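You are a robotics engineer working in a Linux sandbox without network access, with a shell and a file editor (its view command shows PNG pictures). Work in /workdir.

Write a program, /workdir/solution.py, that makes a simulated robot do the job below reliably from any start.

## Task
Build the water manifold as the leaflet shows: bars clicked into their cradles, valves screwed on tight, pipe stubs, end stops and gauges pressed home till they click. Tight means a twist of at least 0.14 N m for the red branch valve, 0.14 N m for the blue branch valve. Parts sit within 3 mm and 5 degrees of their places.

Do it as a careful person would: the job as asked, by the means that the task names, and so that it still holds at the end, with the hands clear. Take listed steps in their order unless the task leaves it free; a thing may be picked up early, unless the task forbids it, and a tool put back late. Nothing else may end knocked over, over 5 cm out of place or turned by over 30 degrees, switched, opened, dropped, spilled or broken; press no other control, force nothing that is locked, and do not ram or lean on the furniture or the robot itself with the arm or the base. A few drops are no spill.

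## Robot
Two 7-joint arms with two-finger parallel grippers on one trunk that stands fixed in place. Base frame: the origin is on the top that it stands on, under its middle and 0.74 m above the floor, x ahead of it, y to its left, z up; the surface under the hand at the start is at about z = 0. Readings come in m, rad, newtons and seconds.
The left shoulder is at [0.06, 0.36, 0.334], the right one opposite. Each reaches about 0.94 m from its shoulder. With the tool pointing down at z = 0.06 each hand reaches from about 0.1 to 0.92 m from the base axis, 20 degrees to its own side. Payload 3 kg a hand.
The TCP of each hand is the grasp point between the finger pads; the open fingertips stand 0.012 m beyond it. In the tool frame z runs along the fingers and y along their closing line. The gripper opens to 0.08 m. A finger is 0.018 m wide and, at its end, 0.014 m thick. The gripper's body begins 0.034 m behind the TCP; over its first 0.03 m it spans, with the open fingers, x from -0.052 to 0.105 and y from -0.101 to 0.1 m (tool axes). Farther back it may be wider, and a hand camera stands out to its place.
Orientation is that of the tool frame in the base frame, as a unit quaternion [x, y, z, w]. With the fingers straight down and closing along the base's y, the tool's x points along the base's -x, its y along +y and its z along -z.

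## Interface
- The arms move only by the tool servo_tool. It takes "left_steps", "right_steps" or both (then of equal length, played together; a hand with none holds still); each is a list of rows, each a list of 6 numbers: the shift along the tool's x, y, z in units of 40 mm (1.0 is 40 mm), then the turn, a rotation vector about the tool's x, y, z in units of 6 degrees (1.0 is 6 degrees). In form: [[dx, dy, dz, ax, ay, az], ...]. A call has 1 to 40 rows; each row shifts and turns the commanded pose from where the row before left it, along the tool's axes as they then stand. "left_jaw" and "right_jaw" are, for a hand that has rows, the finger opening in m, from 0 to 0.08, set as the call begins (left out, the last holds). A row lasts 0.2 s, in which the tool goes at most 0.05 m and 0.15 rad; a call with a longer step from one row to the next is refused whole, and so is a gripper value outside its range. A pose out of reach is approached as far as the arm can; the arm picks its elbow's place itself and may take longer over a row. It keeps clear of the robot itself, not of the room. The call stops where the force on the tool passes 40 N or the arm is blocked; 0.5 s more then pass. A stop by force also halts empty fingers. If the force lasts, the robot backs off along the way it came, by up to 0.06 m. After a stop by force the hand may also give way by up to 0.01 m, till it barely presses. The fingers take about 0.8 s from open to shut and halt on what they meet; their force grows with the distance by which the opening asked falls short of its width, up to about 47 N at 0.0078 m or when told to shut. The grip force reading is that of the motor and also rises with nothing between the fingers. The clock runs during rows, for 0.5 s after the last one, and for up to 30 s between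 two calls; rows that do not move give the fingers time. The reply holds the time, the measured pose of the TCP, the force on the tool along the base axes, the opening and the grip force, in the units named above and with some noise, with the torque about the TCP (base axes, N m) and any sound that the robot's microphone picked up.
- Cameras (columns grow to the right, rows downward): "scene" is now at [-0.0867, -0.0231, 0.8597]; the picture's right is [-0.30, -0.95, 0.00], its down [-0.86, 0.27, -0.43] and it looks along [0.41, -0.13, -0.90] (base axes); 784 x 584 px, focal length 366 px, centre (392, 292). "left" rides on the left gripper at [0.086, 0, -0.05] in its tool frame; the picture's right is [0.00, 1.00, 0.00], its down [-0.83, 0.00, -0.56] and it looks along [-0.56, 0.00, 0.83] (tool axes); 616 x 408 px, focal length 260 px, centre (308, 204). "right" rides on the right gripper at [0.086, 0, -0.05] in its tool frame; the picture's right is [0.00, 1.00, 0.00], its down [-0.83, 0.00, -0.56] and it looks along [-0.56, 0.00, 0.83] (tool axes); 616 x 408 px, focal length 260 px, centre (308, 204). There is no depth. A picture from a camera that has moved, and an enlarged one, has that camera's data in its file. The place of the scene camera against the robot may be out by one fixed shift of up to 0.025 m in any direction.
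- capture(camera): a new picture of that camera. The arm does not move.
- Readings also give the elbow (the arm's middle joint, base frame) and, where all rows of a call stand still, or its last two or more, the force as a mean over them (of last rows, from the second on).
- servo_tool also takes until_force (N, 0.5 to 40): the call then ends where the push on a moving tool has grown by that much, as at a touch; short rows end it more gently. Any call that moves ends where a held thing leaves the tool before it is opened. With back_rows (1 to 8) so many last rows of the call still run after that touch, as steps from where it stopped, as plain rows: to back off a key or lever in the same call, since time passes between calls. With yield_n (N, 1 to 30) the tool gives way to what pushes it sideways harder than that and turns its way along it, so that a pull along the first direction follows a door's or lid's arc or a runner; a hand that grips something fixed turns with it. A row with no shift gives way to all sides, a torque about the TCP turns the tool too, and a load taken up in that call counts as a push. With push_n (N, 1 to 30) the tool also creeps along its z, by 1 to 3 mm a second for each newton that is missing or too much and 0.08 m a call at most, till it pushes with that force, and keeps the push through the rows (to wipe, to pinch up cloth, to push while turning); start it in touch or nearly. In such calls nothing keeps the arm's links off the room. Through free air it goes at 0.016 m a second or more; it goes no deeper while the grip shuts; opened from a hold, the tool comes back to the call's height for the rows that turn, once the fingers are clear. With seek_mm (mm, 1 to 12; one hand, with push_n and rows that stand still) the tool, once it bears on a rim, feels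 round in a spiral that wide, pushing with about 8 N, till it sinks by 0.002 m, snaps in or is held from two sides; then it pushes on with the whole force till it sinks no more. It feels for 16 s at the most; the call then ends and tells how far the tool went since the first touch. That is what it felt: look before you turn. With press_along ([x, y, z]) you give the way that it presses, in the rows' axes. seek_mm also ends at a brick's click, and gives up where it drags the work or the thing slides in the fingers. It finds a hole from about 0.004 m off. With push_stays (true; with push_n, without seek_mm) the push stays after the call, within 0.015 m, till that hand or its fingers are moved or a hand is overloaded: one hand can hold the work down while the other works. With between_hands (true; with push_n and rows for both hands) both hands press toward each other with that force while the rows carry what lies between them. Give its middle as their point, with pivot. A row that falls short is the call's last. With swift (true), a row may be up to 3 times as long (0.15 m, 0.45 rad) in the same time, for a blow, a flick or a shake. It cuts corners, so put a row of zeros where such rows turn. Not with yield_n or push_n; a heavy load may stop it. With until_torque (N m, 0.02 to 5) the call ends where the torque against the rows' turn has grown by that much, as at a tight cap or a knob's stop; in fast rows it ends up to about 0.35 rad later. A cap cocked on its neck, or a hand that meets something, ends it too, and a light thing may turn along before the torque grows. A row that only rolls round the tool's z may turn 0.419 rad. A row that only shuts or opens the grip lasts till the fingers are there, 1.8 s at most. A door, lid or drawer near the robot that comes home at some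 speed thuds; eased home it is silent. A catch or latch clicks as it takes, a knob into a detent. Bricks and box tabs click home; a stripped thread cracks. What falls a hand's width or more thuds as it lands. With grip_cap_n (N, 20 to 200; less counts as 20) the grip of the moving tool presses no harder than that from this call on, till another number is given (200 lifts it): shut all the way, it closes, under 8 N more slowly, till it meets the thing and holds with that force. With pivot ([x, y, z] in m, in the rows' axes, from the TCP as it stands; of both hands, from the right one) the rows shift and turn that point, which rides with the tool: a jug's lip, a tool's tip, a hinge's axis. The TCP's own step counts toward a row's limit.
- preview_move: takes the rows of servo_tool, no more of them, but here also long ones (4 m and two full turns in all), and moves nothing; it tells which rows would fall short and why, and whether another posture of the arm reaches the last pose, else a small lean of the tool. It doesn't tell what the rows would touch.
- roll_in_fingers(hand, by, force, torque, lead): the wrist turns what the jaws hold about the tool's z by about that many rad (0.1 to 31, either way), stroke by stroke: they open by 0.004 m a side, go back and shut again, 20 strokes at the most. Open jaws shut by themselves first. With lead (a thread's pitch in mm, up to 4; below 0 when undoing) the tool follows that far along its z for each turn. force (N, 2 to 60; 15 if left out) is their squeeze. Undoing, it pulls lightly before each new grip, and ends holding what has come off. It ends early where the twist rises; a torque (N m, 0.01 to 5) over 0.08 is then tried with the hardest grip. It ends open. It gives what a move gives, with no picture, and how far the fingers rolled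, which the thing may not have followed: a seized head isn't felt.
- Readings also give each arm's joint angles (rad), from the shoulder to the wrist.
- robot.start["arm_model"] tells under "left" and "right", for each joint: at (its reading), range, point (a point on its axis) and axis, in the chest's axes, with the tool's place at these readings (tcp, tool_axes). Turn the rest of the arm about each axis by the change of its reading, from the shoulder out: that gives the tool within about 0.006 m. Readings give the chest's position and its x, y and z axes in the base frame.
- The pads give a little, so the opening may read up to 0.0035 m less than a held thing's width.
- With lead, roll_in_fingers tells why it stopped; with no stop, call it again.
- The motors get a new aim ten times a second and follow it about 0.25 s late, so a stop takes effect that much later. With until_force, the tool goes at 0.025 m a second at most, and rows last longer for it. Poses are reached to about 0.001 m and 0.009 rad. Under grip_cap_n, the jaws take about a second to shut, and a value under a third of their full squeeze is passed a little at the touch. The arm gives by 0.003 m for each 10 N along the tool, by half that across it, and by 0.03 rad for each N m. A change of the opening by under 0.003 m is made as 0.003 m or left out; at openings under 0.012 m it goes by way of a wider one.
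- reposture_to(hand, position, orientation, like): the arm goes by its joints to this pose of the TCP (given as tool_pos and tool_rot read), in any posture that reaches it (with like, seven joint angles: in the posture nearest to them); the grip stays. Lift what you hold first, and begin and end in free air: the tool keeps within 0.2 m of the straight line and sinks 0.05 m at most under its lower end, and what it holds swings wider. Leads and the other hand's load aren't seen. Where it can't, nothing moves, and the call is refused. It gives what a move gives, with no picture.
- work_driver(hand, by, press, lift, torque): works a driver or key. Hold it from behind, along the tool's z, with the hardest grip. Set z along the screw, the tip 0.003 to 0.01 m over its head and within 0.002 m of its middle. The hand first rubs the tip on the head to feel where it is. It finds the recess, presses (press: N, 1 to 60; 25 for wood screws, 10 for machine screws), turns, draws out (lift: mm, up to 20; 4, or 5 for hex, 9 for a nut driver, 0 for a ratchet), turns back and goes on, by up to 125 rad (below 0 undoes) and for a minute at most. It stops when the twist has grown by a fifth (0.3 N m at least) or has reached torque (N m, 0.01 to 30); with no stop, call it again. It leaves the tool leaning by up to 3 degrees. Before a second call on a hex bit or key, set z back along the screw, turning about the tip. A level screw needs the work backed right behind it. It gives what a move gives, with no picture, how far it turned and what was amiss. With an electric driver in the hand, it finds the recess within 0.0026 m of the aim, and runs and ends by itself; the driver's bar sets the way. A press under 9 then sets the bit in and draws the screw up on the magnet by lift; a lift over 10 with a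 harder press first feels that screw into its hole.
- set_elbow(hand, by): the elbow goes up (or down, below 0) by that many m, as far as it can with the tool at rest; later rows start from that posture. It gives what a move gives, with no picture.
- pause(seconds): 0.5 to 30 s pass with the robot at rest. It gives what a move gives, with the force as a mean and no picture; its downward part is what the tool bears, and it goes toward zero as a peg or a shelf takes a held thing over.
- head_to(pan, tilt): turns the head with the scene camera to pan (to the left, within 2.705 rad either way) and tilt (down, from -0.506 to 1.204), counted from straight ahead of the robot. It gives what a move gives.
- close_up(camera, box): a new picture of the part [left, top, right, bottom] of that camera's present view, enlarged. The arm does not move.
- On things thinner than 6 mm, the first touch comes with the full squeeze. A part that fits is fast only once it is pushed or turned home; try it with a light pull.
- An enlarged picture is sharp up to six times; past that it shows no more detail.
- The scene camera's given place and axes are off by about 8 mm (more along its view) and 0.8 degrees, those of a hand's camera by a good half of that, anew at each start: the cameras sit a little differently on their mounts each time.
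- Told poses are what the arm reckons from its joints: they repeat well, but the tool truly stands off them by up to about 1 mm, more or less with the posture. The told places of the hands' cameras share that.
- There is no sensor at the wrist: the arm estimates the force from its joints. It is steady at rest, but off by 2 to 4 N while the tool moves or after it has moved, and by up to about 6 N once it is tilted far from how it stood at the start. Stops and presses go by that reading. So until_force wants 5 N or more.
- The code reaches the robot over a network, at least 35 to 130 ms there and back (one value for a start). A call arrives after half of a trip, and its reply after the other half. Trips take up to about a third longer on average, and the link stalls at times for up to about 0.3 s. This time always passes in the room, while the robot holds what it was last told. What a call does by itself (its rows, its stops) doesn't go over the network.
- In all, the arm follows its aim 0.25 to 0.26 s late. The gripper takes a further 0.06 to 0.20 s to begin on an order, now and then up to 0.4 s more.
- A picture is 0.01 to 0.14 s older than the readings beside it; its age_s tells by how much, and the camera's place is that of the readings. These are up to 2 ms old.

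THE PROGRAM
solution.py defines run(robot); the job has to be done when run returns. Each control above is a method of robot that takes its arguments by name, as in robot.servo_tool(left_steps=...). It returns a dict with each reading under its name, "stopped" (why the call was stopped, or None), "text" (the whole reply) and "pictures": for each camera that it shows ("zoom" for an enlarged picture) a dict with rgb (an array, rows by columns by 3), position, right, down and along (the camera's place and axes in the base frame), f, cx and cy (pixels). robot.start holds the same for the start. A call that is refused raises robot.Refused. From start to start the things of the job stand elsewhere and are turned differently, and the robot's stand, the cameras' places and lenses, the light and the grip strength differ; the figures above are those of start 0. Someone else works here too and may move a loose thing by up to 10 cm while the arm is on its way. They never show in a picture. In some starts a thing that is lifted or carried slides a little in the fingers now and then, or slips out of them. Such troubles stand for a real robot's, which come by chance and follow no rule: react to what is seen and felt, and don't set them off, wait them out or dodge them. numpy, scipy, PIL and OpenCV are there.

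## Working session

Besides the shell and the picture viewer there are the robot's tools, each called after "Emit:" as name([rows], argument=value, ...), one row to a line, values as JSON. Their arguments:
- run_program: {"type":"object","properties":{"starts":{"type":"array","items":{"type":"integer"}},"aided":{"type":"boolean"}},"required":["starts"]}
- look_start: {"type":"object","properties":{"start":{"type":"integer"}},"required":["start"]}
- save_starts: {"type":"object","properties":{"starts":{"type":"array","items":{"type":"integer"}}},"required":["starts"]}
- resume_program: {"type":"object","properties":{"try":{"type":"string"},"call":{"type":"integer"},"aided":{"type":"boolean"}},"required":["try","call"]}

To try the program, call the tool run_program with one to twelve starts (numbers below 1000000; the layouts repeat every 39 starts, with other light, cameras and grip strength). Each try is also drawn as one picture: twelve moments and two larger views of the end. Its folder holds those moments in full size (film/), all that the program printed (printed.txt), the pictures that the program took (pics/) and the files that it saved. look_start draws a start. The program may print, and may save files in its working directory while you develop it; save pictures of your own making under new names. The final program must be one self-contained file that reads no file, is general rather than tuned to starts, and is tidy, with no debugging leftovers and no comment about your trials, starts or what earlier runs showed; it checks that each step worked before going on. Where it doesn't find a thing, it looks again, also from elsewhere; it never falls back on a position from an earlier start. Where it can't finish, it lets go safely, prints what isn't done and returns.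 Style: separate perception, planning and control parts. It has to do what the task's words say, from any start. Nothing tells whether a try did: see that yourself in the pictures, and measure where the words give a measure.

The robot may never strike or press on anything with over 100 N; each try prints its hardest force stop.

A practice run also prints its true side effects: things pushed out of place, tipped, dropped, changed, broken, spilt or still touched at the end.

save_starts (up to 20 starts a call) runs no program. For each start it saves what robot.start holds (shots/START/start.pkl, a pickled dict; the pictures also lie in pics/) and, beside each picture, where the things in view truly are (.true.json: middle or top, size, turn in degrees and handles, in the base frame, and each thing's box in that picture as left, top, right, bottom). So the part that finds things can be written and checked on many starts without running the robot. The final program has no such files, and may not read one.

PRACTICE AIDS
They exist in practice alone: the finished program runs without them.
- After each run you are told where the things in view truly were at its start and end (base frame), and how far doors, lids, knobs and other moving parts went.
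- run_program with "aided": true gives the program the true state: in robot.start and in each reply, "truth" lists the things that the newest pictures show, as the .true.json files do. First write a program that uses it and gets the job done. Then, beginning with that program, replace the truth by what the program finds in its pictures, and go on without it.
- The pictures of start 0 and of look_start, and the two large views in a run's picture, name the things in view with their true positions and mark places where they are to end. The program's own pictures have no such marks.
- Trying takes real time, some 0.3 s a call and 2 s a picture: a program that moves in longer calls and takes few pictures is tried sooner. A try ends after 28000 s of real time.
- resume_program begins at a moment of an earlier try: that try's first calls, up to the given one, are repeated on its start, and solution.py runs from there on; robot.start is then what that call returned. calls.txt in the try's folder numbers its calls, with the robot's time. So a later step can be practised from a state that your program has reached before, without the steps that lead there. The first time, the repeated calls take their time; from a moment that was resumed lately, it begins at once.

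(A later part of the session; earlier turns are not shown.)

```bash
cd /workdir && wc -l src/*.py dev/*.py && cat src/00_head.py src/10_solids.py src/12_parts.py
```

```text
   104 src/00_head.py
    77 src/10_solids.py
   155 src/12_parts.py
   122 src/20_view.py
   151 src/24_fit.py
   186 src/26_find.py
    73 src/30_scene.py
   137 src/40_kin.py
   170 src/42_room.py
    65 src/44_station.py
   102 src/60_body.py
    83 src/62_pilot.py
    17 dev/colstat.py
    49 dev/common.py
    33 dev/e1.py
    37 dev/e2.py
    27 dev/e3.py
    25 dev/e4.py
    24 dev/e5.py
    17 dev/e6.py
     8 dev/e7.py
    42 dev/lib0.py
    16 dev/m1.py
    39 dev/m2.py
    17 dev/m3.py
    27 dev/m4.py
    35 dev/measure.py
    14 dev/mont.py
    24 dev/ortho.py
    13 dev/t_balls.py
    13 dev/t_cal.py
     7 dev/t_cls.py
    25 dev/t_find.py
    15 dev/t_kin.py
    15 dev/t_rack.py
     6 dev/tab.py
    56 dev/x0.py
    29 dev/x1.py
  2055 total
"""Builds the water manifold of the leaflet with a two-armed robot."""
import functools
import itertools
from collections import Counter
from dataclasses import dataclass, field

import cv2
import numpy as np
from scipy.spatial import ConvexHull, KDTree
from scipy.spatial.transform import Rotation

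MM = 0.001
DEG = np.pi / 180
HANDS = ("left", "right")
EX, EY, EZ = np.eye(3)


# ======================================================================================
# Geometry
# ======================================================================================

def unit(v):
    v = np.asarray(v, float)
    return v / np.maximum(np.linalg.norm(v, axis=-1, keepdims=True), 1e-12)


def wrap(angle):
    return (angle + np.pi) % (2 * np.pi) - np.pi


def rot(axis, angle):
    """Rotation matrices about one unit axis, for one angle or an array of them."""
    k = np.array([[0, -axis[2], axis[1]], [axis[2], 0, -axis[0]], [-axis[1], axis[0], 0]])
    a = np.asarray(angle, float)[..., None, None]
    return np.eye(3) + np.sin(a) * k + (1 - np.cos(a)) * (k @ k)


def frame(R=np.eye(3), p=(0, 0, 0)):
    """4 x 4 poses from rotations and positions."""
    R, p = np.asarray(R, float), np.asarray(p, float)
    T = np.zeros(np.broadcast_shapes(R.shape[:-2], p.shape[:-1]) + (4, 4))
    T[..., :3, :3], T[..., :3, 3], T[..., 3, 3] = R, p, 1
    return T


def shift(x=0.0, y=0.0, z=0.0):
    return frame(p=(x, y, z))


def spin(axis, angle, point=(0, 0, 0)):
    """Poses that turn about the line through a point."""
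    R = rot(axis, angle)
    return frame(R, np.asarray(point, float) - R @ np.asarray(point, float))


def twist(v):
    """The pose of a small step: three shifts and a rotation vector."""
    return frame(Rotation.from_rotvec(v[3:]).as_matrix(), v[:3])


def inverse(T):
    Rt = np.swapaxes(T[..., :3, :3], -1, -2)
    return frame(Rt, -(Rt @ T[..., :3, 3:])[..., 0])


def carry(T, points):
    """Points (n x 3, or a single one) moved by one pose or a stack of poses."""
    points = np.asarray(points, float)
    if points.ndim == 1:
        return T[..., :3, :3] @ points + T[..., :3, 3]
    return points @ np.swapaxes(T[..., :3, :3], -1, -2) + T[..., None, :3, 3]


def rotvec(R):
    return Rotation.from_matrix(R).as_rotvec()


def gap(A, B):
    """Distance and angle between two poses."""
    return np.linalg.norm(A[:3, 3] - B[:3, 3]), np.linalg.norm(rotvec(A[:3, :3].T @ B[:3, :3]))


def between(A, B, n):
    """n poses on the straight way from A to B, the last being B."""
    s = np.arange(1, n + 1)[:, None] / n
    turn = Rotation.from_rotvec(s * rotvec(A[:3, :3].T @ B[:3, :3])).as_matrix()
    return frame(A[:3, :3] @ turn, A[:3, 3] + s * (B[:3, 3] - A[:3, 3]))


def heading(v):
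    return np.arctan2(v[1], v[0])


def flat(angle):
    return np.array([np.cos(angle), np.sin(angle), 0.0])


def pointing_down(yaw):
    """Tool axes with the fingers straight down; the hand camera looks toward the yaw."""
    return rot(EZ, yaw) @ np.diag([-1.0, 1.0, -1.0])


def raised(T, height):
    return shift(z=height) @ T


# ======================================================================================
# Shapes (built in mm, kept in m)
# ======================================================================================

BENCH, WOOD, BRASS, RED, BLUE, WHITE, GREY = range(7)
ANY = 7  # a surface whose colour tells nothing


class Solid:
    """A convex body of one colour."""

    def __init__(self, colour, corners):
        self.colour, self.corners = colour, np.asarray(corners, float) * MM
        hull = ConvexHull(self.corners)
        self.planes = np.unique(hull.equations.round(7) + 0.0, axis=0)
        self.faces = self.corners[hull.simplices]

    def surface(self, spacing):
        """Points all over the surface, those on the rims of the faces first."""
        rims, inside = [self.corners], []
        for face in self.faces:
            n = int(np.linalg.norm(face - np.roll(face, 1, 0), axis=1).max() / spacing) + 2
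            i, j = np.triu_indices(n + 1)
            weights = np.c_[i, j - i, n - j] / n
            rims.append(weights[weights.min(1) == 0] @ face)
            inside.append(weights[weights.min(1) > 0] @ face)
        return np.concatenate(rims + inside)


def box(colour, x, y, z, pose=np.eye(4)):
    return Solid(colour, carry(pose, list(itertools.product(x, y, z))))


def lathe(colour, profile, sides=24, pose=np.eye(4)):
    """A body of revolution about z from (radius, z) pairs."""
    a = np.arange(sides) * 2 * np.pi / sides
    rings = [np.stack([r * np.cos(a), r * np.sin(a), np.full(sides, z)], -1) for r, z in profile]
    return Solid(colour, carry(pose, np.concatenate(rings)))


def rod(colour, radius, z0, z1, sides=24, pose=np.eye(4)):
    return lathe(colour, [(radius, z0), (radius, z1)], sides, pose)


class Shape:
    """A set of solids that move together."""

    def __init__(self, solids, spacing=4 * MM):
        self.solids, self.spacing = solids, spacing
        self.colours = np.array([s.colour for s in solids])
        self.corners = np.concatenate([s.corners for s in solids])
        self.middle = (self.corners.min(0) + self.corners.max(0)) / 2
        self.radius = np.linalg.norm(self.corners - self.middle, axis=1).max()
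        most = max(len(s.planes) for s in solids)
        self.planes = np.array([np.resize(s.planes, (most, 4)) for s in solids])

    def points(self):
        """Evenly spread points of the surface."""
        points = np.concatenate([s.surface(self.spacing) for s in self.solids])
        return points[np.unique(np.floor(points / self.spacing), axis=0, return_index=True)[1]]

    def distance(self, points):
        """How far points in the shape's frame lie outside it; near its edges this errs low."""
        heights = self.planes[..., :3] @ points.T + self.planes[..., 3:]
        return heights.max(1).min(0)

    def hit(self, origin, rays):
        """Distance along each unit ray to each solid, inf where it misses."""
        slope = self.planes[..., :3] @ rays.T
        height = (self.planes[..., :3] @ origin + self.planes[..., 3])[..., None]
        t = -height / np.where(np.abs(slope) < 1e-9, 1e-9, slope)
        enter = np.where(slope < -1e-9, t, -np.inf).max(1)
        leave = np.where(slope < -1e-9, np.inf, t).min(1)
        return np.where((enter < leave) & (enter > 0), enter, np.inf).T


# ======================================================================================
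# The things of the job
# ======================================================================================

ROWS = {RED: -47.3 * MM, BLUE: 47.3 * MM}  # the bars' places across the board
CRADLE_FLOOR = 20 * MM
STUD_PITCH = 80 * MM
BAR_TOP, STUD_TOP, VALVE_TOP = 28 * MM, 40 * MM, 58 * MM
RACK_HOLES, RACK_FLOOR, RACK_TOP = (-60 * MM, 0.0, 60 * MM), 5 * MM, 25 * MM
LENGTHS = {"short stub": 70 * MM, "long stub": 100 * MM}
PARTS = Counter({("end stop", BRASS): 4, ("gauge", WHITE): 2, **{
    (kind, colour): count for colour in ROWS for kind, count in
    (("bar", 1), ("valve", 3), ("short stub", 2), ("long stub", 1))}})
ROUND = ("short stub", "long stub", "end stop", "gauge")
ON_SIDE = spin(EY, np.pi / 2)  # lays a thing's z along x


def board_shape():
    solids = [box(WOOD, (-88.3, 88.3), (-150, 150), (0, 12))]
    for (colour, x), end in itertools.product(ROWS.items(), (1, -1)):
        at = shift(x / MM)
        solids += [box(colour, (-19, 19), (end * 90.8, end * 120.4), (12, 19.5), at),
                   box(colour, (-19, 19), (end * 116, end * 120.4), (19.5, 30.3), at)]
        solids += [box(colour, (side * 14.8, side * 19), (end * 90.8, end * 116), (19.5, 35), at) for side in (1, -1)]
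    return Shape(solids, 5 * MM)


def bar_shape(colour):
    ends = (-115, -50.3, -30.3, 30.3, 50.3, 115)
    solids = [box(colour if k % 2 else BRASS, ends[k:k + 2], (-14, 14), (0, 27.5)) for k in range(5)]
    return Shape(solids + [rod(BRASS, 10, 27.5, 40, 16, shift(x)) for x in (-80, 0, 80)])


def valve_shape(colour):
    """The lever stands out along x."""
    return Shape([rod(BRASS, 16.17, 0, 14, 6), rod(BRASS, 12.9, 14, 39), rod(BRASS, 12, 39, 53.3),
                  rod(colour, 12.6, 53.3, 58), rod(BRASS, 9.6, 57, 58.1),
                  rod(BRASS, 4.2, 12, 18, 8, shift(z=28) @ ON_SIDE),
                  Solid(colour, [(x, y * (5 - cut), 28 + z * (15.3 - cut)) for x, cut in
                                 ((18, 1.2), (19.3, 0), (22.9, 0), (24.2, 1.2)) for y in (1, -1) for z in (1, -1)])])


def leaflet_shape():
    """The card, which faces -x, and the room that its easel takes."""
    card = box(WHITE, (0, 1), (-214, 214), (0, 306), shift(z=2) @ spin(EY, 30 * DEG))
    easel = Solid(ANY, [(x, y, z) for x, z in ((2, 0), (155, 265), (170, 0)) for y in (-212, 212)])
    return Shape([card, easel], 8 * MM)


def arm_foot_shape():
    """The fixed foot of an arm with the column above it, a little larger than it is."""
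    plate = [(x, side * y, z) for x, y in ((78, 20), (60, 55), (10, 83), (-60, 100), (-160, 66))
             for side in (1, -1) for z in (0, 25)]
    hood = lathe(ANY, [(74, 0), (74, 60), (64, 145)], 16).corners / MM
    return Shape([Solid(ANY, np.r_[plate, hood, [(-130, 55, 115), (-130, -55, 115)]]), rod(ANY, 63, 145, 250, 16)], 7 * MM)


def mast_shape():
    """The post of the scene camera, with room for its head."""
    return Shape([rod(ANY, 54, 0, 70, 12), box(ANY, (-170, 40), (-40, 40), (70, 700)),
                  box(ANY, (-200, 40), (-130, 130), (700, 960))], 12 * MM)


@functools.cache
def shape_of(kind, colour):
    if kind in LENGTHS:
        return Shape([rod(colour, 8, 0, LENGTHS[kind] / MM)], 3 * MM)
    return {"board": board_shape,
            "leaflet": leaflet_shape,
            "arm foot": arm_foot_shape,
            "mast": mast_shape,
            "clutter": lambda: Shape([box(ANY, (-60, 840), (-950, 950), (105, 110))], 25 * MM),
            "back of the bench": lambda: Shape([Solid(ANY, [(x, y, z) for y in (-620, 620) for x, z in
                                                            ((500, 110), (590, 275), (840, 275))])], 25 * MM),
            "bar": lambda: bar_shape(colour),
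            "valve": lambda: valve_shape(colour),
            "rack": lambda: Shape([box(WOOD, (-85.3, 85.3), (-22.8, 22.8), (0, 24.5))]),
            "end stop": lambda: Shape([rod(ANY, 12.4, 0, 3.5), lathe(BRASS, [(12.3, 3.5), (12.4, 22.5), (10.2, 25)])]),
            "gauge": lambda: Shape([rod(ANY, 12.4, 0, 3.5), rod(BRASS, 12.2, 3.5, 25), rod(ANY, 20.9, 25, 39),
                                    rod(WHITE, 20.5, 39, 40)])}[kind]()


@dataclass
class Rest:
    """A way to rest on the bench, with the range of its distinct turns and a step through them."""
    pose: np.ndarray
    turns: float
    step: float


@functools.cache
def rest_poses(kind):
    def resting(turn, turns=2 * np.pi, step=15 * DEG):
        shape = shape_of(kind, RED)
        x, y, _ = carry(turn, shape.middle)
        return Rest(shift(-x, -y, -carry(turn, shape.corners)[:, 2].min()) @ turn, turns, step)
    upright, over = np.eye(4), spin(EX, np.pi)
    if kind == "bar":
        return [resting(upright, np.pi, 4 * DEG), resting(spin(EX, np.pi / 2), step=4 * DEG)]
    if kind == "valve":
        return [resting(upright, step=30 * DEG), resting(over, step=30 * DEG)] + [
            resting(ON_SIDE @ spin(EZ, roll * DEG)) for roll in (90, -90, 150, -150)]
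    if kind in LENGTHS:
        return [resting(ON_SIDE, np.pi, 8 * DEG), resting(upright, DEG)]
    if kind in ("end stop", "gauge"):
        tilt = spin(EY, -19 * DEG if kind == "gauge" else 0)
        return [resting(upright, DEG), resting(over, DEG), resting(tilt @ ON_SIDE, step=20 * DEG)]
    return [resting(upright, np.pi, 5 * DEG) if kind == "rack" else resting(upright, step=6 * DEG)]


@dataclass(eq=False)
class Thing:
    """Something in the room, with its pose in the base frame."""
    kind: str
    colour: int
    pose: np.ndarray
    shape: Shape = None

    def __post_init__(self):
        self.shape = self.shape or shape_of(self.kind, self.colour)

    def __str__(self):
        return {RED: "red ", BLUE: "blue "}.get(self.colour, "") + self.kind

    @property
    def middle(self):
        return carry(self.pose, self.shape.middle)

    @property
    def axis(self):
        return self.pose[:3, 2]

    @property
    def points(self):
        return carry(self.pose, self.shape.points)

    @property
    def racked(self):
        return self.kind in LENGTHS and self.axis[2] > 0.9 and self.pose[2, 3] > RACK_FLOOR / 2


@functools.cache
def hand_shape(opening_mm):
    """The gripper in the tool's frame: two fingers, body, box and camera."""
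    solids = []
    for side in (1, -1):
        def finger(outline):
            return Solid(ANY, [(x * half, side * (opening_mm / 2 + y), z) for half, y, z in outline for x in (1, -1)])
        solids += [finger([(9, y, z) for y in (0, 14.3) for z in (-6, 12)]),
                   finger([(9.5, 4, -6), (9.5, 15.5, -2), (10.5, 26.5, -20), (10.5, 26.5, -34), (10.5, 9, -34)])]
    return Shape(solids + [box(ANY, (-21, 21), (-104, 104), (-112, -34)), box(ANY, (-53, -21), (-17, 17), (-82, -44)),
                           box(ANY, (21, 80), (-6, 6), (-100, -68)),
                           box(ANY, (-13, 13), (-15, 15), (-13, 13), shift(93, 0, -66) @ spin(EY, -34 * DEG))])
```

```bash
cd /workdir && cat src/20_view.py src/24_fit.py
```

```text
# ======================================================================================
# Perception: pictures
# ======================================================================================

def soft(x):
    return np.clip(0.5 + x, 0, 1)


def chroma(rgb):
    """Log ratios of red and blue to green, and the smoothed picture."""
    smooth = cv2.GaussianBlur(rgb.astype(np.float32), (0, 0), 0.8)
    log = np.log(smooth + 6)
    return log[..., 0] - log[..., 1], log[..., 2] - log[..., 1], smooth


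def colour_cast(pictures):
    """How much greener than usual a camera shows the bench top."""
    found = []
    for picture in pictures:
        r, b, _ = chroma(picture["rgb"])
        green = -r - 0.6 * b
        found.append(green[(green > 0.085) & (r < 0.0) & (np.abs(b + 0.08) < 0.15)])
    found = np.concatenate(found)
    return float(np.median(found)) - 0.155 if len(found) > 2000 else 0.0


def classify(rgb, cast):
    """The share of each colour class in each pixel; glare may be brass as well as wood."""
    r, b, smooth = chroma(rgb)
    r, b, level = r + 0.6 * cast, b + 0.66 * cast, smooth.mean(-1) + 6
    glare = soft((smooth[..., :2].min(-1) - 228) / 20)
    share = np.zeros((7,) + r.shape, np.float32)
    rest = np.ones_like(r)
    for colour, evidence in ((RED, (r + 0.3 * b - 0.32) / 0.16), (BLUE, (b - 0.5 * r - 0.36) / 0.2),
                             (BRASS, (0.5 * r - b - 0.45 * np.maximum(r, 0) - 0.43) / 0.1),
                             (BENCH, (-r - 0.6 * b - 0.07 - 0.4 * glare) / 0.06), (WOOD, (r - b - 0.2) / 0.1)):
        share[colour] = rest * soft(evidence)
        rest = rest - share[colour]
    share[BRASS] += glare * share[WOOD]
    small = [cv2.resize(m, None, fx=0.125, fy=0.125, interpolation=cv2.INTER_AREA)
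             for m in (share[BENCH] * level, share[BENCH])]
    lit, weight = (cv2.GaussianBlur(m, (0, 0), 6) + 0.02 * m.mean() for m in small)
    bench = cv2.resize((lit + 0.01) / (weight + 1e-4), r.shape[::-1])
    share[WHITE] = rest * np.maximum(soft((level / bench - 1.2) / 0.4), glare)
    share[GREY] = rest - share[WHITE]
    return share


class View:
    """A picture with its camera; `mount` corrects the camera's told pose."""

    def __init__(self, picture, mount=np.eye(4), cast=0.0):
        axes = np.array([picture["right"], picture["down"], picture["along"]]).T
        self.told = frame(Rotation.from_matrix(axes).as_matrix(), picture["position"])
        self.pose = self.told @ mount
        self.f, self.centre = picture["f"], np.array([picture["cx"], picture["cy"]]) - 0.5
        self.rgb = picture["rgb"]
        self.share = classify(self.rgb, cast)
        self.size = np.array(self.rgb.shape[1::-1])
        self.screen = np.full(self.rgb.shape[:2], np.inf, np.float32)

    @property
    def eye(self):
        return self.pose[:3, 3]

    def local(self, points):
        return (np.asarray(points) - self.eye) @ self.pose[:3, :3]

    def project(self, points):
        p = self.local(points)
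        return p[..., :2] / np.maximum(p[..., 2:], 0.005) * self.f + self.centre

    def rays(self, pixels):
        xy = (np.asarray(pixels) - self.centre) / self.f
        return unit(np.concatenate([xy, np.ones_like(xy[..., :1])], -1) @ self.pose[:3, :3].T)

    def contains(self, pixels, border=0):
        return ((pixels >= border) & (pixels <= self.size - 1 - border)).all(-1)

    def mask_robot(self, fingers, balls):
        """Notes where the hand's own fingers and other parts of the robot hide the room."""
        self.screen[:] = np.inf
        depths = self.local(balls[:, :3])[:, 2]
        for k in np.argsort(-depths):
            if depths[k] > balls[k, 3] + 0.02:
                cv2.circle(self.screen, self.project(balls[k, :3]).astype(int).tolist(),
                           int(balls[k, 3] * self.f / depths[k]), float(np.linalg.norm(balls[k, :3] - self.eye)), -1)
        for corners in fingers:
            ring = cv2.convexHull(self.project(corners).astype(np.int32))
            cv2.fillConvexPoly(self.screen, ring, 0.0)
            cv2.polylines(self.screen, [ring], True, 0.0, int(0.03 * self.f))

    def shows(self, points, border=0):
        """Whether points lie in the picture with nothing of the robot before them."""
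        pixels = self.project(points)
        u, v = np.moveaxis(np.clip(pixels.round(), 0, self.size - 1).astype(int), -1, 0)
        return self.contains(pixels, border) & (self.screen[v, u] > np.linalg.norm(points - self.eye, axis=-1))

    def sample(self, pixels):
        """Colour shares at an array (n x m x 2) of pixel places."""
        where = np.ascontiguousarray(pixels, np.float32)
        return np.stack([cv2.remap(layer, where, None, cv2.INTER_LINEAR, borderMode=cv2.BORDER_REPLICATE)
                         for layer in self.share], -1)

    def trace(self, pixels, things):
        """What each pixel meets first: distance, index of the thing (-1: none), solid, colour."""
        rays = self.rays(pixels)
        depth = np.full(len(rays), np.inf)
        owner, solid = np.full((2, len(rays)), -1)
        colour = np.full(len(rays), BENCH)
        for k, thing in enumerate(things):
            to_middle = thing.middle - self.eye
            near = np.flatnonzero(to_middle @ to_middle - (rays @ to_middle) ** 2 < thing.shape.radius ** 2)
            if len(near):
                t = thing.shape.hit(carry(inverse(thing.pose), self.eye), rays[near] @ thing.pose[:3, :3])
                first = t.min(1) < depth[near]
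                near, t = near[first], t[first]
                depth[near], owner[near], solid[near] = t.min(1), k, t.argmin(1)
                colour[near] = thing.shape.colours[solid[near]]
        return depth, owner, solid, colour


# ======================================================================================
# Perception: fitting shapes to the colour edges of pictures
# ======================================================================================

def outline(view, thing, others, count=260):
    """Visible colour borders of a thing: points, their normals in the picture, inner colours."""
    starts, ends, solids = [], [], []
    for k, solid in enumerate(thing.shape.solids):
        corners = carry(thing.pose, solid.corners)
        if solid.colour != ANY and view.local(corners)[:, 2].min() > 0.01:
            ring = corners[cv2.convexHull(view.project(corners).astype(np.float32), returnPoints=False)[:, 0]]
            starts.append(ring), ends.append(np.roll(ring, -1, 0)), solids.append(np.full(len(ring), k))
    if not starts:
        return np.zeros((0, 3)), np.zeros((0, 2)), np.zeros(0, int)
    starts, ends, solids = np.concatenate(starts), np.concatenate(ends), np.concatenate(solids)
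    step = view.project(ends) - view.project(starts)
    length = np.linalg.norm(step, axis=1) + 1e-9
    total = np.cumsum(length)
    along = np.arange(1, total[-1], max(total[-1] / (2 * count), 2.0))
    edge = np.searchsorted(total, along)
    points = ends[edge] - (ends - starts)[edge] * ((total[edge] - along) / length[edge])[:, None]
    normals = unit(step[edge, ::-1] * [1, -1])
    pixels = view.project(points)
    keep = view.shows(points, 4)
    points, normals, pixels, solids = points[keep], normals[keep], pixels[keep], solids[edge][keep]
    things = [thing] + [o for o in others if o is not thing]
    n = len(points)
    depth, owner, solid, colour = view.trace(
        np.concatenate([pixels - 0.7 * normals, pixels + 0.7 * normals, pixels + 3 * normals]), things)
    inner, outer, beyond = colour[:n], colour[n:2 * n], colour[2 * n:]
    covered = (owner[n:2 * n] > 0) & (depth[n:2 * n] < depth[:n] - 2 * MM)
    keep = (owner[:n] == 0) & (solid[:n] == solids) & (inner != outer) & (inner != beyond) & ~covered
    return points[keep], normals[keep], inner[keep]


def edge_offsets(view, points, normals, inner, reach):
    """How far along its normal each border really lies (pixels), and how clear it is (0..1)."""
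    span = max(reach * view.f / np.median(view.local(points)[:, 2]), 3.0)
    steps = np.linspace(-1.25 * span, 1.25 * span, 2 * int(min(1.25 * span, 30) + 1) + 1)
    profile = view.sample(view.project(points)[:, None] + steps[:, None] * normals[:, None])
    profile = np.take_along_axis(profile, inner[:, None, None], 2)[..., 0]
    fall = profile[:, :-1] - profile[:, 1:]
    places = (steps[:-1] + steps[1:]) / 2
    wide = cv2.boxFilter(fall, -1, (5, 1), normalize=False, borderType=cv2.BORDER_CONSTANT)
    best = (wide * (1 - 0.5 * (places / span) ** 2)).argmax(1)
    window = np.maximum(fall, 0) * (np.abs(np.arange(len(places)) - best[:, None]) <= 3) + 1e-9
    return (window * places).sum(1) / window.sum(1), wide[np.arange(len(best)), best].clip(0, 1)


def edge_terms(view, thing, others, reach):
    """Least-squares terms of a thing's borders: misfit (m), weight, and its slope in a base twist."""
    points, normals, inner = outline(view, thing, others)
    if len(points) < 6:
        return np.zeros(0), np.zeros(0), np.zeros((0, 6))
    offsets, clear = edge_offsets(view, points, normals, inner, reach)
    p = view.local(points)
    misfit = offsets * p[:, 2] / view.f
    across = np.c_[normals, -(normals * p[:, :2]).sum(1) / p[:, 2]] @ view.pose[:3, :3].T
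    scale = max(0.35 * reach, 0.8 * np.median(p[:, 2]) / view.f)
    weight = soft((clear - 0.4) / 0.4) / (1 + (misfit / scale) ** 2) ** 2
    return misfit, weight, np.c_[across, np.cross(points, across)]


def twist_basis(anchor):
    """Matrix that turns a twist in the anchor's frame into a twist in the base frame."""
    R, p = anchor[:3, :3], anchor[:3, 3]
    return np.block([[R, np.cross(p, R.T).T], [np.zeros((3, 3)), R]])


def fit(thing, views, others, anchor, spread, reaches=(6 * MM, 3 * MM, 1.5 * MM, 0.8 * MM)):
    """Moves a thing till its borders lie on those of the pictures; gives the share that does.

    `spread` tells how far it is expected to shift along and turn about the anchor's axes.
    """
    start, spread = thing.pose, np.asarray(spread, float)
    state, support = np.zeros(6), 0.0
    for reach in reaches:
        for _ in range(2):
            terms = [edge_terms(view, thing, others, reach) for view in views]
            misfit, weight, slope = (np.concatenate(t) for t in zip(*terms))
            if len(misfit) < 6:
                return 0.0
            basis = twist_basis(anchor @ frame(p=state[:3]))
            J = slope @ basis * spread
            w = weight / (0.25 * reach) ** 2 * min(1.0, 40 / len(misfit))
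            scaled = np.divide(state, spread, out=np.zeros(6), where=spread > 0)
            state = state + spread * np.linalg.solve(J.T @ (J * w[:, None]) + np.eye(6), J.T @ (w * misfit) - scaled)
            thing.pose = anchor @ twist(state) @ inverse(anchor) @ start
            support = float((weight > 0.25).mean())
    return support


def fit_on_bench(thing, views, others, reaches=(6 * MM, 3 * MM, 1.5 * MM)):
    """Fits a thing that can only slide and turn on a level surface."""
    round_ = thing.kind in ROUND and abs(thing.axis[2]) > 0.99
    spread = (0.01, 0.01, 0, 0, 0, 0 if round_ else 0.2)
    return fit(thing, views, others, frame(p=thing.middle), spread, reaches)


def calibrate(views, board, others):
    """The correction of a hand camera's mount that makes its views agree on the board."""
    spread = np.array([6 * MM] * 3 + [0.01] * 3 + [0.02, 0.02, 0.5 * MM, 0.001, 0.001, 0.05])
    start, state = board.pose, np.zeros(12)
    for reach in np.repeat((12 * MM, 6 * MM, 3 * MM, 1.5 * MM, 1 * MM), 2):
        H, g = np.eye(12), -state / spread
        for view in views:
            view.pose = view.told @ twist(state[:6])
            misfit, weight, slope = edge_terms(view, board, others, reach)
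            J = np.c_[-slope @ twist_basis(view.pose), slope @ twist_basis(board.pose)] * spread
            w = weight / (0.25 * reach) ** 2 * 40 / max(len(misfit), 40)
            H, g = H + J.T @ (J * w[:, None]), g + J.T @ (w * misfit)
        state = state + spread * np.linalg.solve(H, g)
        board.pose = start @ twist(state[6:])
    return twist(state[:6])


# How well a seen colour (column) bears out an expected one (row).
LIKENESS = np.array([[1, -1, -1, -1, -1, -1, 0],
                     [-1, 1, 0, 0, 0, 0, 0],
                     [-1, 0, 1, -0.7, -1, -0.3, -0.2],
                     [-1, -1, -1, 1, -1, -0.5, -0.3],
                     [-1, -1, -1, -1, 1, -0.5, -0.3],
                     [-1, -1, -1, -1, -1, 1, 0.2],
                     [0, 0, 0, 0, 0, 0, 0],
                     [0, 0, 0, 0, 0, 0, 0]], np.float32)
TELLING = np.array([0, 1, 1, 2.5, 2.5, 1, 0, 0], np.float32)  # the weight of each colour


def agreement(thing, views, others):
    """How well the pictures bear a thing out (-1..1), and how much of it they show (m2, share)."""
    things = [thing] + [o for o in others if o is not thing]
    score = area = shown = 0.0
    for view in views:
        corners = carry(thing.pose, thing.shape.corners)
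        if view.local(corners)[:, 2].min() < 0.01:
            continue
        pixels = view.project(corners)
        low, high = pixels.min(0), pixels.max(0)
        step = np.sqrt(np.prod(high - low) / 900)
        grid = np.stack(np.meshgrid(*(np.arange(a, b, step) for a, b in zip(low, high))), -1).reshape(-1, 2)
        depth, _, _, colour = view.trace(grid, [thing])
        on = TELLING[colour] > 0
        grid, depth, colour = grid[on], depth[on], colour[on]
        seen = view.shows(view.eye + view.rays(grid) * depth[:, None]) & (view.trace(grid, things)[1] == 0)
        if seen.any():
            weight = (TELLING[colour] * (step * depth / view.f) ** 2)[seen]
            likeness = (view.sample(grid[None, seen])[0] * LIKENESS[colour[seen]]).sum(1).clip(-1, 1)
            score, area, shown = score + weight @ likeness, area + weight.sum(), max(shown, seen.mean())
    return score / max(area, 1e-9), area, shown
```

```bash
cd /workdir && cat src/26_find.py src/30_scene.py
```

```text
# ======================================================================================
# Perception: finding things
# ======================================================================================

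class Sheet:
    """A view laid flat on a level just above the bench, for matching stencils of the parts."""
    CELL, LEVEL, PAD = 2 * MM, 0.02, 130

    def __init__(self, view, area, known):
        self.eye, self.origin = view.eye, np.asarray(area[0]) - self.PAD * self.CELL
        x, y = np.meshgrid(*(np.arange(a, b, self.CELL) for a, b in zip(*area)))
        points = np.stack([x, y, np.full_like(x, self.LEVEL)], -1)
        share = view.sample(view.project(points)) * view.shows(points)[..., None]
        self.share = np.pad(share, ((self.PAD, self.PAD), (self.PAD, self.PAD), (0, 0)))
        for thing in known:
            self.blank(thing)

    def cells(self, points):
        """Where points appear on the sheet."""
        ray = points - self.eye
        on_level = self.eye + ray * (self.LEVEL - self.eye[2]) / np.minimum(ray[..., 2:], -0.01)
        return (on_level[..., :2] - self.origin) / self.CELL

    def blank(self, thing):
        mask = np.zeros(self.share.shape[:2], np.uint8)
        for solid in thing.shape.solids:
            ring = cv2.convexHull(self.cells(carry(thing.pose, solid.corners)).round().astype(np.int32))
            cv2.fillConvexPoly(mask, ring, 1)
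            cv2.polylines(mask, [ring], True, 1, 2)
        self.share[mask > 0] = 0

    def stencil(self, shape, pose, colours):
        """Weights for each colour, with a rim that should not show it, and the corner cell."""
        corners = [carry(pose, s.corners) for s in shape.solids]
        cells = [self.cells(c) for c in corners]
        low = np.concatenate(cells).min(0).astype(int) - 4
        size = np.concatenate(cells).max(0).astype(int) + 5 - low
        label = np.zeros(size[::-1] * 2, np.uint8)
        for k in np.argsort([-np.linalg.norm(c.mean(0) - self.eye) for c in corners]):
            ring = cv2.convexHull((cells[k] - low + 0.25).astype(np.float32) * 2)
            cv2.fillConvexPoly(label, (ring * 16).astype(np.int32), int(shape.colours[k]), shift=4)
        rim = cv2.dilate(label, np.ones((11, 11))).astype(bool) & ~cv2.dilate(label, np.ones((3, 3))).astype(bool)
        weights = np.stack([TELLING[c] * (label == c) - 0.6 / len(colours) * rim for c in colours], -1)
        return cv2.resize(weights.astype(np.float32), size.tolist(), interpolation=cv2.INTER_AREA), low

    def matches(self, kind, colour, rests, low, high):
        """For each way of resting, the best place with the middle between two cells: (gain, thing, rest)."""
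        shape = shape_of(kind, colour)
        colours = [c for c in set(shape.colours) if TELLING[c] > 0]
        middle = (low + high) // 2
        place = self.origin + middle * self.CELL
        x0, y0 = np.maximum(low - self.PAD, 0)
        evidence = (self.share[y0:high[1] + self.PAD, x0:high[0] + self.PAD] @ LIKENESS[colours].T).clip(-1, 1)
        found = []
        for rest in rests:
            best = (0.0, None, rest)
            for yaw in np.arange(0, rest.turns - 1e-6, rest.step):
                pose = shift(*place) @ spin(EZ, yaw) @ rest.pose
                weights, corner = self.stencil(shape, pose, colours)
                x, y = corner + low - middle - (x0, y0)
                width, height = weights.shape[1::-1] + high - low
                window = evidence[max(y, 0):y + height, max(x, 0):x + width]
                if window.shape[:2] == (height, width):
                    _, score, _, at = cv2.minMaxLoc(cv2.matchTemplate(window, weights, cv2.TM_CCORR))
                    gain = score - 0.35 * np.abs(weights).sum()
                    if gain > best[0]:
                        best = (gain, Thing(kind, colour, shift(*(at + low - middle) * self.CELL) @ pose), rest)
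            found += [best] * (best[0] > 0)
        return found

    def blobs(self, colours):
        """Patches of these colours: first cell, last cell, and the area of each colour (m2)."""
        mask = (self.share[..., colours].sum(-1) > 0.5).astype(np.uint8)
        mask = cv2.morphologyEx(mask, cv2.MORPH_CLOSE, np.ones((3, 3)))
        count, labels, stats, _ = cv2.connectedComponentsWithStats(cv2.morphologyEx(mask, cv2.MORPH_OPEN, np.ones((3, 3))))
        for k in range(1, count):
            x, y, w, h, cells = stats[k]
            if cells >= 40:
                inside = cv2.dilate((labels[y - 3:y + h + 3, x - 3:x + w + 3] == k).astype(np.uint8), np.ones((7, 7)))
                areas = self.share[y - 3:y + h + 3, x - 3:x + w + 3][inside > 0].sum(0) * self.CELL ** 2
                yield np.array([x, y]), np.array([x + w, y + h]), areas

    def guesses(self, kinds):
        """Explains the sheet's coloured patches by things of these kinds: lists of rivals, the best first."""
        colours = list({c for kind in kinds for c in shape_of(*kind).colours if TELLING[c] > 0})
        found, tried = [], set()
        for _ in range(5):
            for low, high, areas in [b for b in self.blobs(colours) if (*b[0], *b[1]) not in tried]:
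                matches = sorted((m for kind, colour in kinds if could_be(kind, colour, areas)
                                  for m in self.matches(kind, colour, rest_poses(kind), low, high)), key=lambda m: -m[0])
                if not matches:
                    tried.add((*low, *high))
                    continue
                rivals = []
                for gain, thing, rest in matches[:4]:
                    if (high - low).max() * self.CELL > 2 * thing.shape.radius + 0.04:
                        cell = ((thing.middle[:2] - self.origin) / self.CELL).astype(int)
                        closer = self.matches(thing.kind, thing.colour, [rest], cell - 8, cell + 8)
                        thing = closer[0][1] if closer else thing
                    rivals += [thing] * int(gain > 0.55 * matches[0][0])
                found.append(rivals)
                self.blank(rivals[0])
        return found


def could_be(kind, colour, areas):
    """Whether a patch holds enough of the colours that a kind of thing must show (mm2)."""
    needs = {"board": {WOOD: 15000}, "rack": {WOOD: 2000}, "bar": {BRASS: 2000, colour: 300},
             "valve": {BRASS: 250, colour: 50}, "end stop": {BRASS: 200}, "gauge": {}}.get(kind, {colour: 400})
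    if kind == "gauge" and areas[WHITE] < 300 * MM ** 2:
        needs = {BRASS: 200}
    return all(areas[c] > a * MM ** 2 for c, a in needs.items())


def overlap(a, b):
    """Whether two things would take up the same room; a stub may stand in a rack."""
    if np.linalg.norm(a.middle - b.middle) > a.shape.radius + b.shape.radius:
        return False
    if "rack" in (a.kind, b.kind) and (a.racked or b.racked):
        return False
    cores = carry(a.pose, [solid.corners.mean(0) for solid in a.shape.solids])
    return b.shape.distance(carry(inverse(b.pose), np.r_[a.points, cores])).min() < -4.5 * MM


def merit(thing, views, others, least):
    """How much of the pictures a thing explains; 0 unless one of them bears it out this well."""
    ratings = [agreement(thing, [view], others) for view in views]
    if max(score * (shown > 0.3) for score, _, shown in ratings) < least:
        return 0.0
    return sum((score - 0.2) * size for score, size, _ in ratings)


def choose(rated, known):
    """The best of some rated things that have room beside each other and the known ones."""
    found = []
    for gain, thing in sorted(rated, key=lambda r: -r[0]):
        if gain > 0 and not any(overlap(thing, o) for o in known + found):
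            found.append(thing)
    return found


def discover(views, kinds, known, area, former=()):
    """The things of some kinds (with their colours) beside the known ones; former ones may stay."""
    rated = []
    for thing in former:
        fit_on_bench(thing, views, known + list(former))
        rated.append((1.03 * merit(thing, views, known + list(former), 0.25), thing))
    for view in views:
        guesses = Sheet(view, area, known).guesses(kinds)
        for thing in itertools.chain(*guesses):
            others = known + [rivals[0] for rivals in guesses if not overlap(rivals[0], thing)]
            fit_on_bench(thing, [view], others)
            rated.append((merit(thing, views, others, 0.55), thing))
    return choose(rated, known)


def stubs_in(rack, views, known, former):
    """The stubs that stand in a rack's holes, besides the known ones."""
    rated = []
    for x, kind, colour in itertools.product(RACK_HOLES, LENGTHS, ROWS):
        stub = Thing(kind, colour, rack.pose @ shift(x, 0, RACK_FLOOR))
        familiar = any((f.kind, f.colour) == (kind, colour) and overlap(f, stub) for f in former)
        others = known + [f for f in former if not overlap(f, stub)]
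        rated.append(((1 + 0.1 * familiar) * merit(stub, views, others, 0.25 if familiar else 0.5), stub))
    return choose(rated, known)


def find_leaflet(views, board):
    """The leaflet behind the board: the pose in which its card's rim parts pale from coloured."""
    corners = shape_of("leaflet", WHITE).solids[0].corners[[0, 2, 3, 1]]
    share = np.linspace(0.02, 0.98, 16)[:, None, None]
    rim = corners + share * (np.roll(corners, -1, 0) - corners)
    inward = unit(np.roll(corners, -2, 0) - np.roll(corners, -1, 0))
    best = np.array([board.pose[0, 3] + 0.24, board.pose[1, 3], 0.0])
    for step, counts in ((0.016, (9, 13, 8)), (0.006, (3, 3, 3)), (0.003, (3, 3, 3))):
        tries = best + step * np.array(list(itertools.product(*(range(-n, n + 1) for n in counts)))) * (1, 1, 3)
        poses = frame(rot(EZ, tries[:, 2]), tries * (1, 1, 0))
        inner, outer = (carry(poses, (rim + side * step * inward).reshape(-1, 3)) for side in (1, -1))
        score = np.zeros(len(tries))
        for view in views:
            pale = [view.sample(view.project(p)) @ np.array([0, 0, 0, 0, 0, 1, 0.7]) for p in (inner, outer)]
            score += ((pale[0] - pale[1]) * (view.shows(inner) & view.shows(outer))).sum(1)
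        best = tries[score.argmax()]
    return Thing("leaflet", WHITE, poses[score.argmax()]) if score.max() > 8 else None


# ======================================================================================
# Perception: what is known of the room
# ======================================================================================

class Camera:
    """A hand camera: its place on the tool, and what has been learnt of its mount and colours."""

    def __init__(self, picture, tool):
        self.on_tool = inverse(tool) @ View(picture).told
        self.mount, self.cast = np.eye(4), 0.0

    def view(self, shot):
        view = View(shot.picture, self.mount, self.cast)
        fingers = hand_shape(round(shot.opening / MM)).solids[:4]
        view.mask_robot([carry(view.told @ inverse(self.on_tool), f.corners) for f in fingers], shot.balls)
        return view

    def overhead(self, place, yaws):
        """Tool poses that hold the camera at a place, looking straight down."""
        return frame(rot(EZ, yaws) @ np.diag([1.0, -1.0, -1.0]), place) @ inverse(self.on_tool)

    def aimed(self, target, distance, yaws):
        """Tool poses with the fingers straight down and a target in the middle of the picture."""
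        return frame(pointing_down(yaws), target) @ frame(p=-carry(self.on_tool, distance * EZ))


@dataclass
class Shot:
    """A picture, with the opening of its hand and the balls that cover the arms."""
    picture: dict
    opening: float
    balls: np.ndarray


class Scene:
    """The things in the room: fixed ones, loose ones, and those mounted on the board."""

    def __init__(self, feet):
        self.fixed = [Thing("mast", ANY, np.eye(4))] + [Thing("arm foot", ANY, frame(p=foot)) for foot in feet]
        self.unseen = [Thing(kind, ANY, np.eye(4)) for kind in ("clutter", "back of the bench")]
        self.board, self.loose, self.mounted = None, [], []
        self.bench = np.array([(-0.06, -0.42), (0.8, 0.42)])

    @property
    def things(self):
        return self.fixed + self.mounted + self.loose

    def set_board(self, board):
        self.board = board
        self.fixed.append(board)
        self.bench = board.pose[:2, 3] + np.array([(-0.375, -0.675), (0.515, 0.675)])

    def set_leaflet(self, leaflet):
        self.fixed.append(leaflet)
        self.unseen = [t for t in self.unseen if t.kind == "clutter"]

    def update(self, views, middle=None, reach=None):
        """Brings the loose things, or those round one place, up to date with new pictures."""
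        area = self.bench if middle is None else np.clip(middle[:2] + np.array([[-reach], [reach]]), *self.bench)
        former = [t for t in self.loose if ((t.middle[:2] > area[0]) & (t.middle[:2] < area[1])).all()
                  and agreement(t, views, self.things)[2] > 0.3]
        self.loose = [t for t in self.loose if t not in former]
        racks, stubs = [t for t in former if t.kind == "rack"], [t for t in former if t.racked]
        margin = np.clip(area + [[-0.12], [0.12]], *self.bench)
        self.loose += discover(views, [("rack", WOOD)], self.things + stubs, margin, racks)
        for rack in [t for t in self.loose if t.kind == "rack"]:
            self.loose += stubs_in(rack, views, self.things, stubs)
        self.loose += discover(views, list(PARTS), self.things, margin, [t for t in former if t not in racks + stubs])

    def missing(self):
        return PARTS - Counter((t.kind, t.colour) for t in self.things)
```

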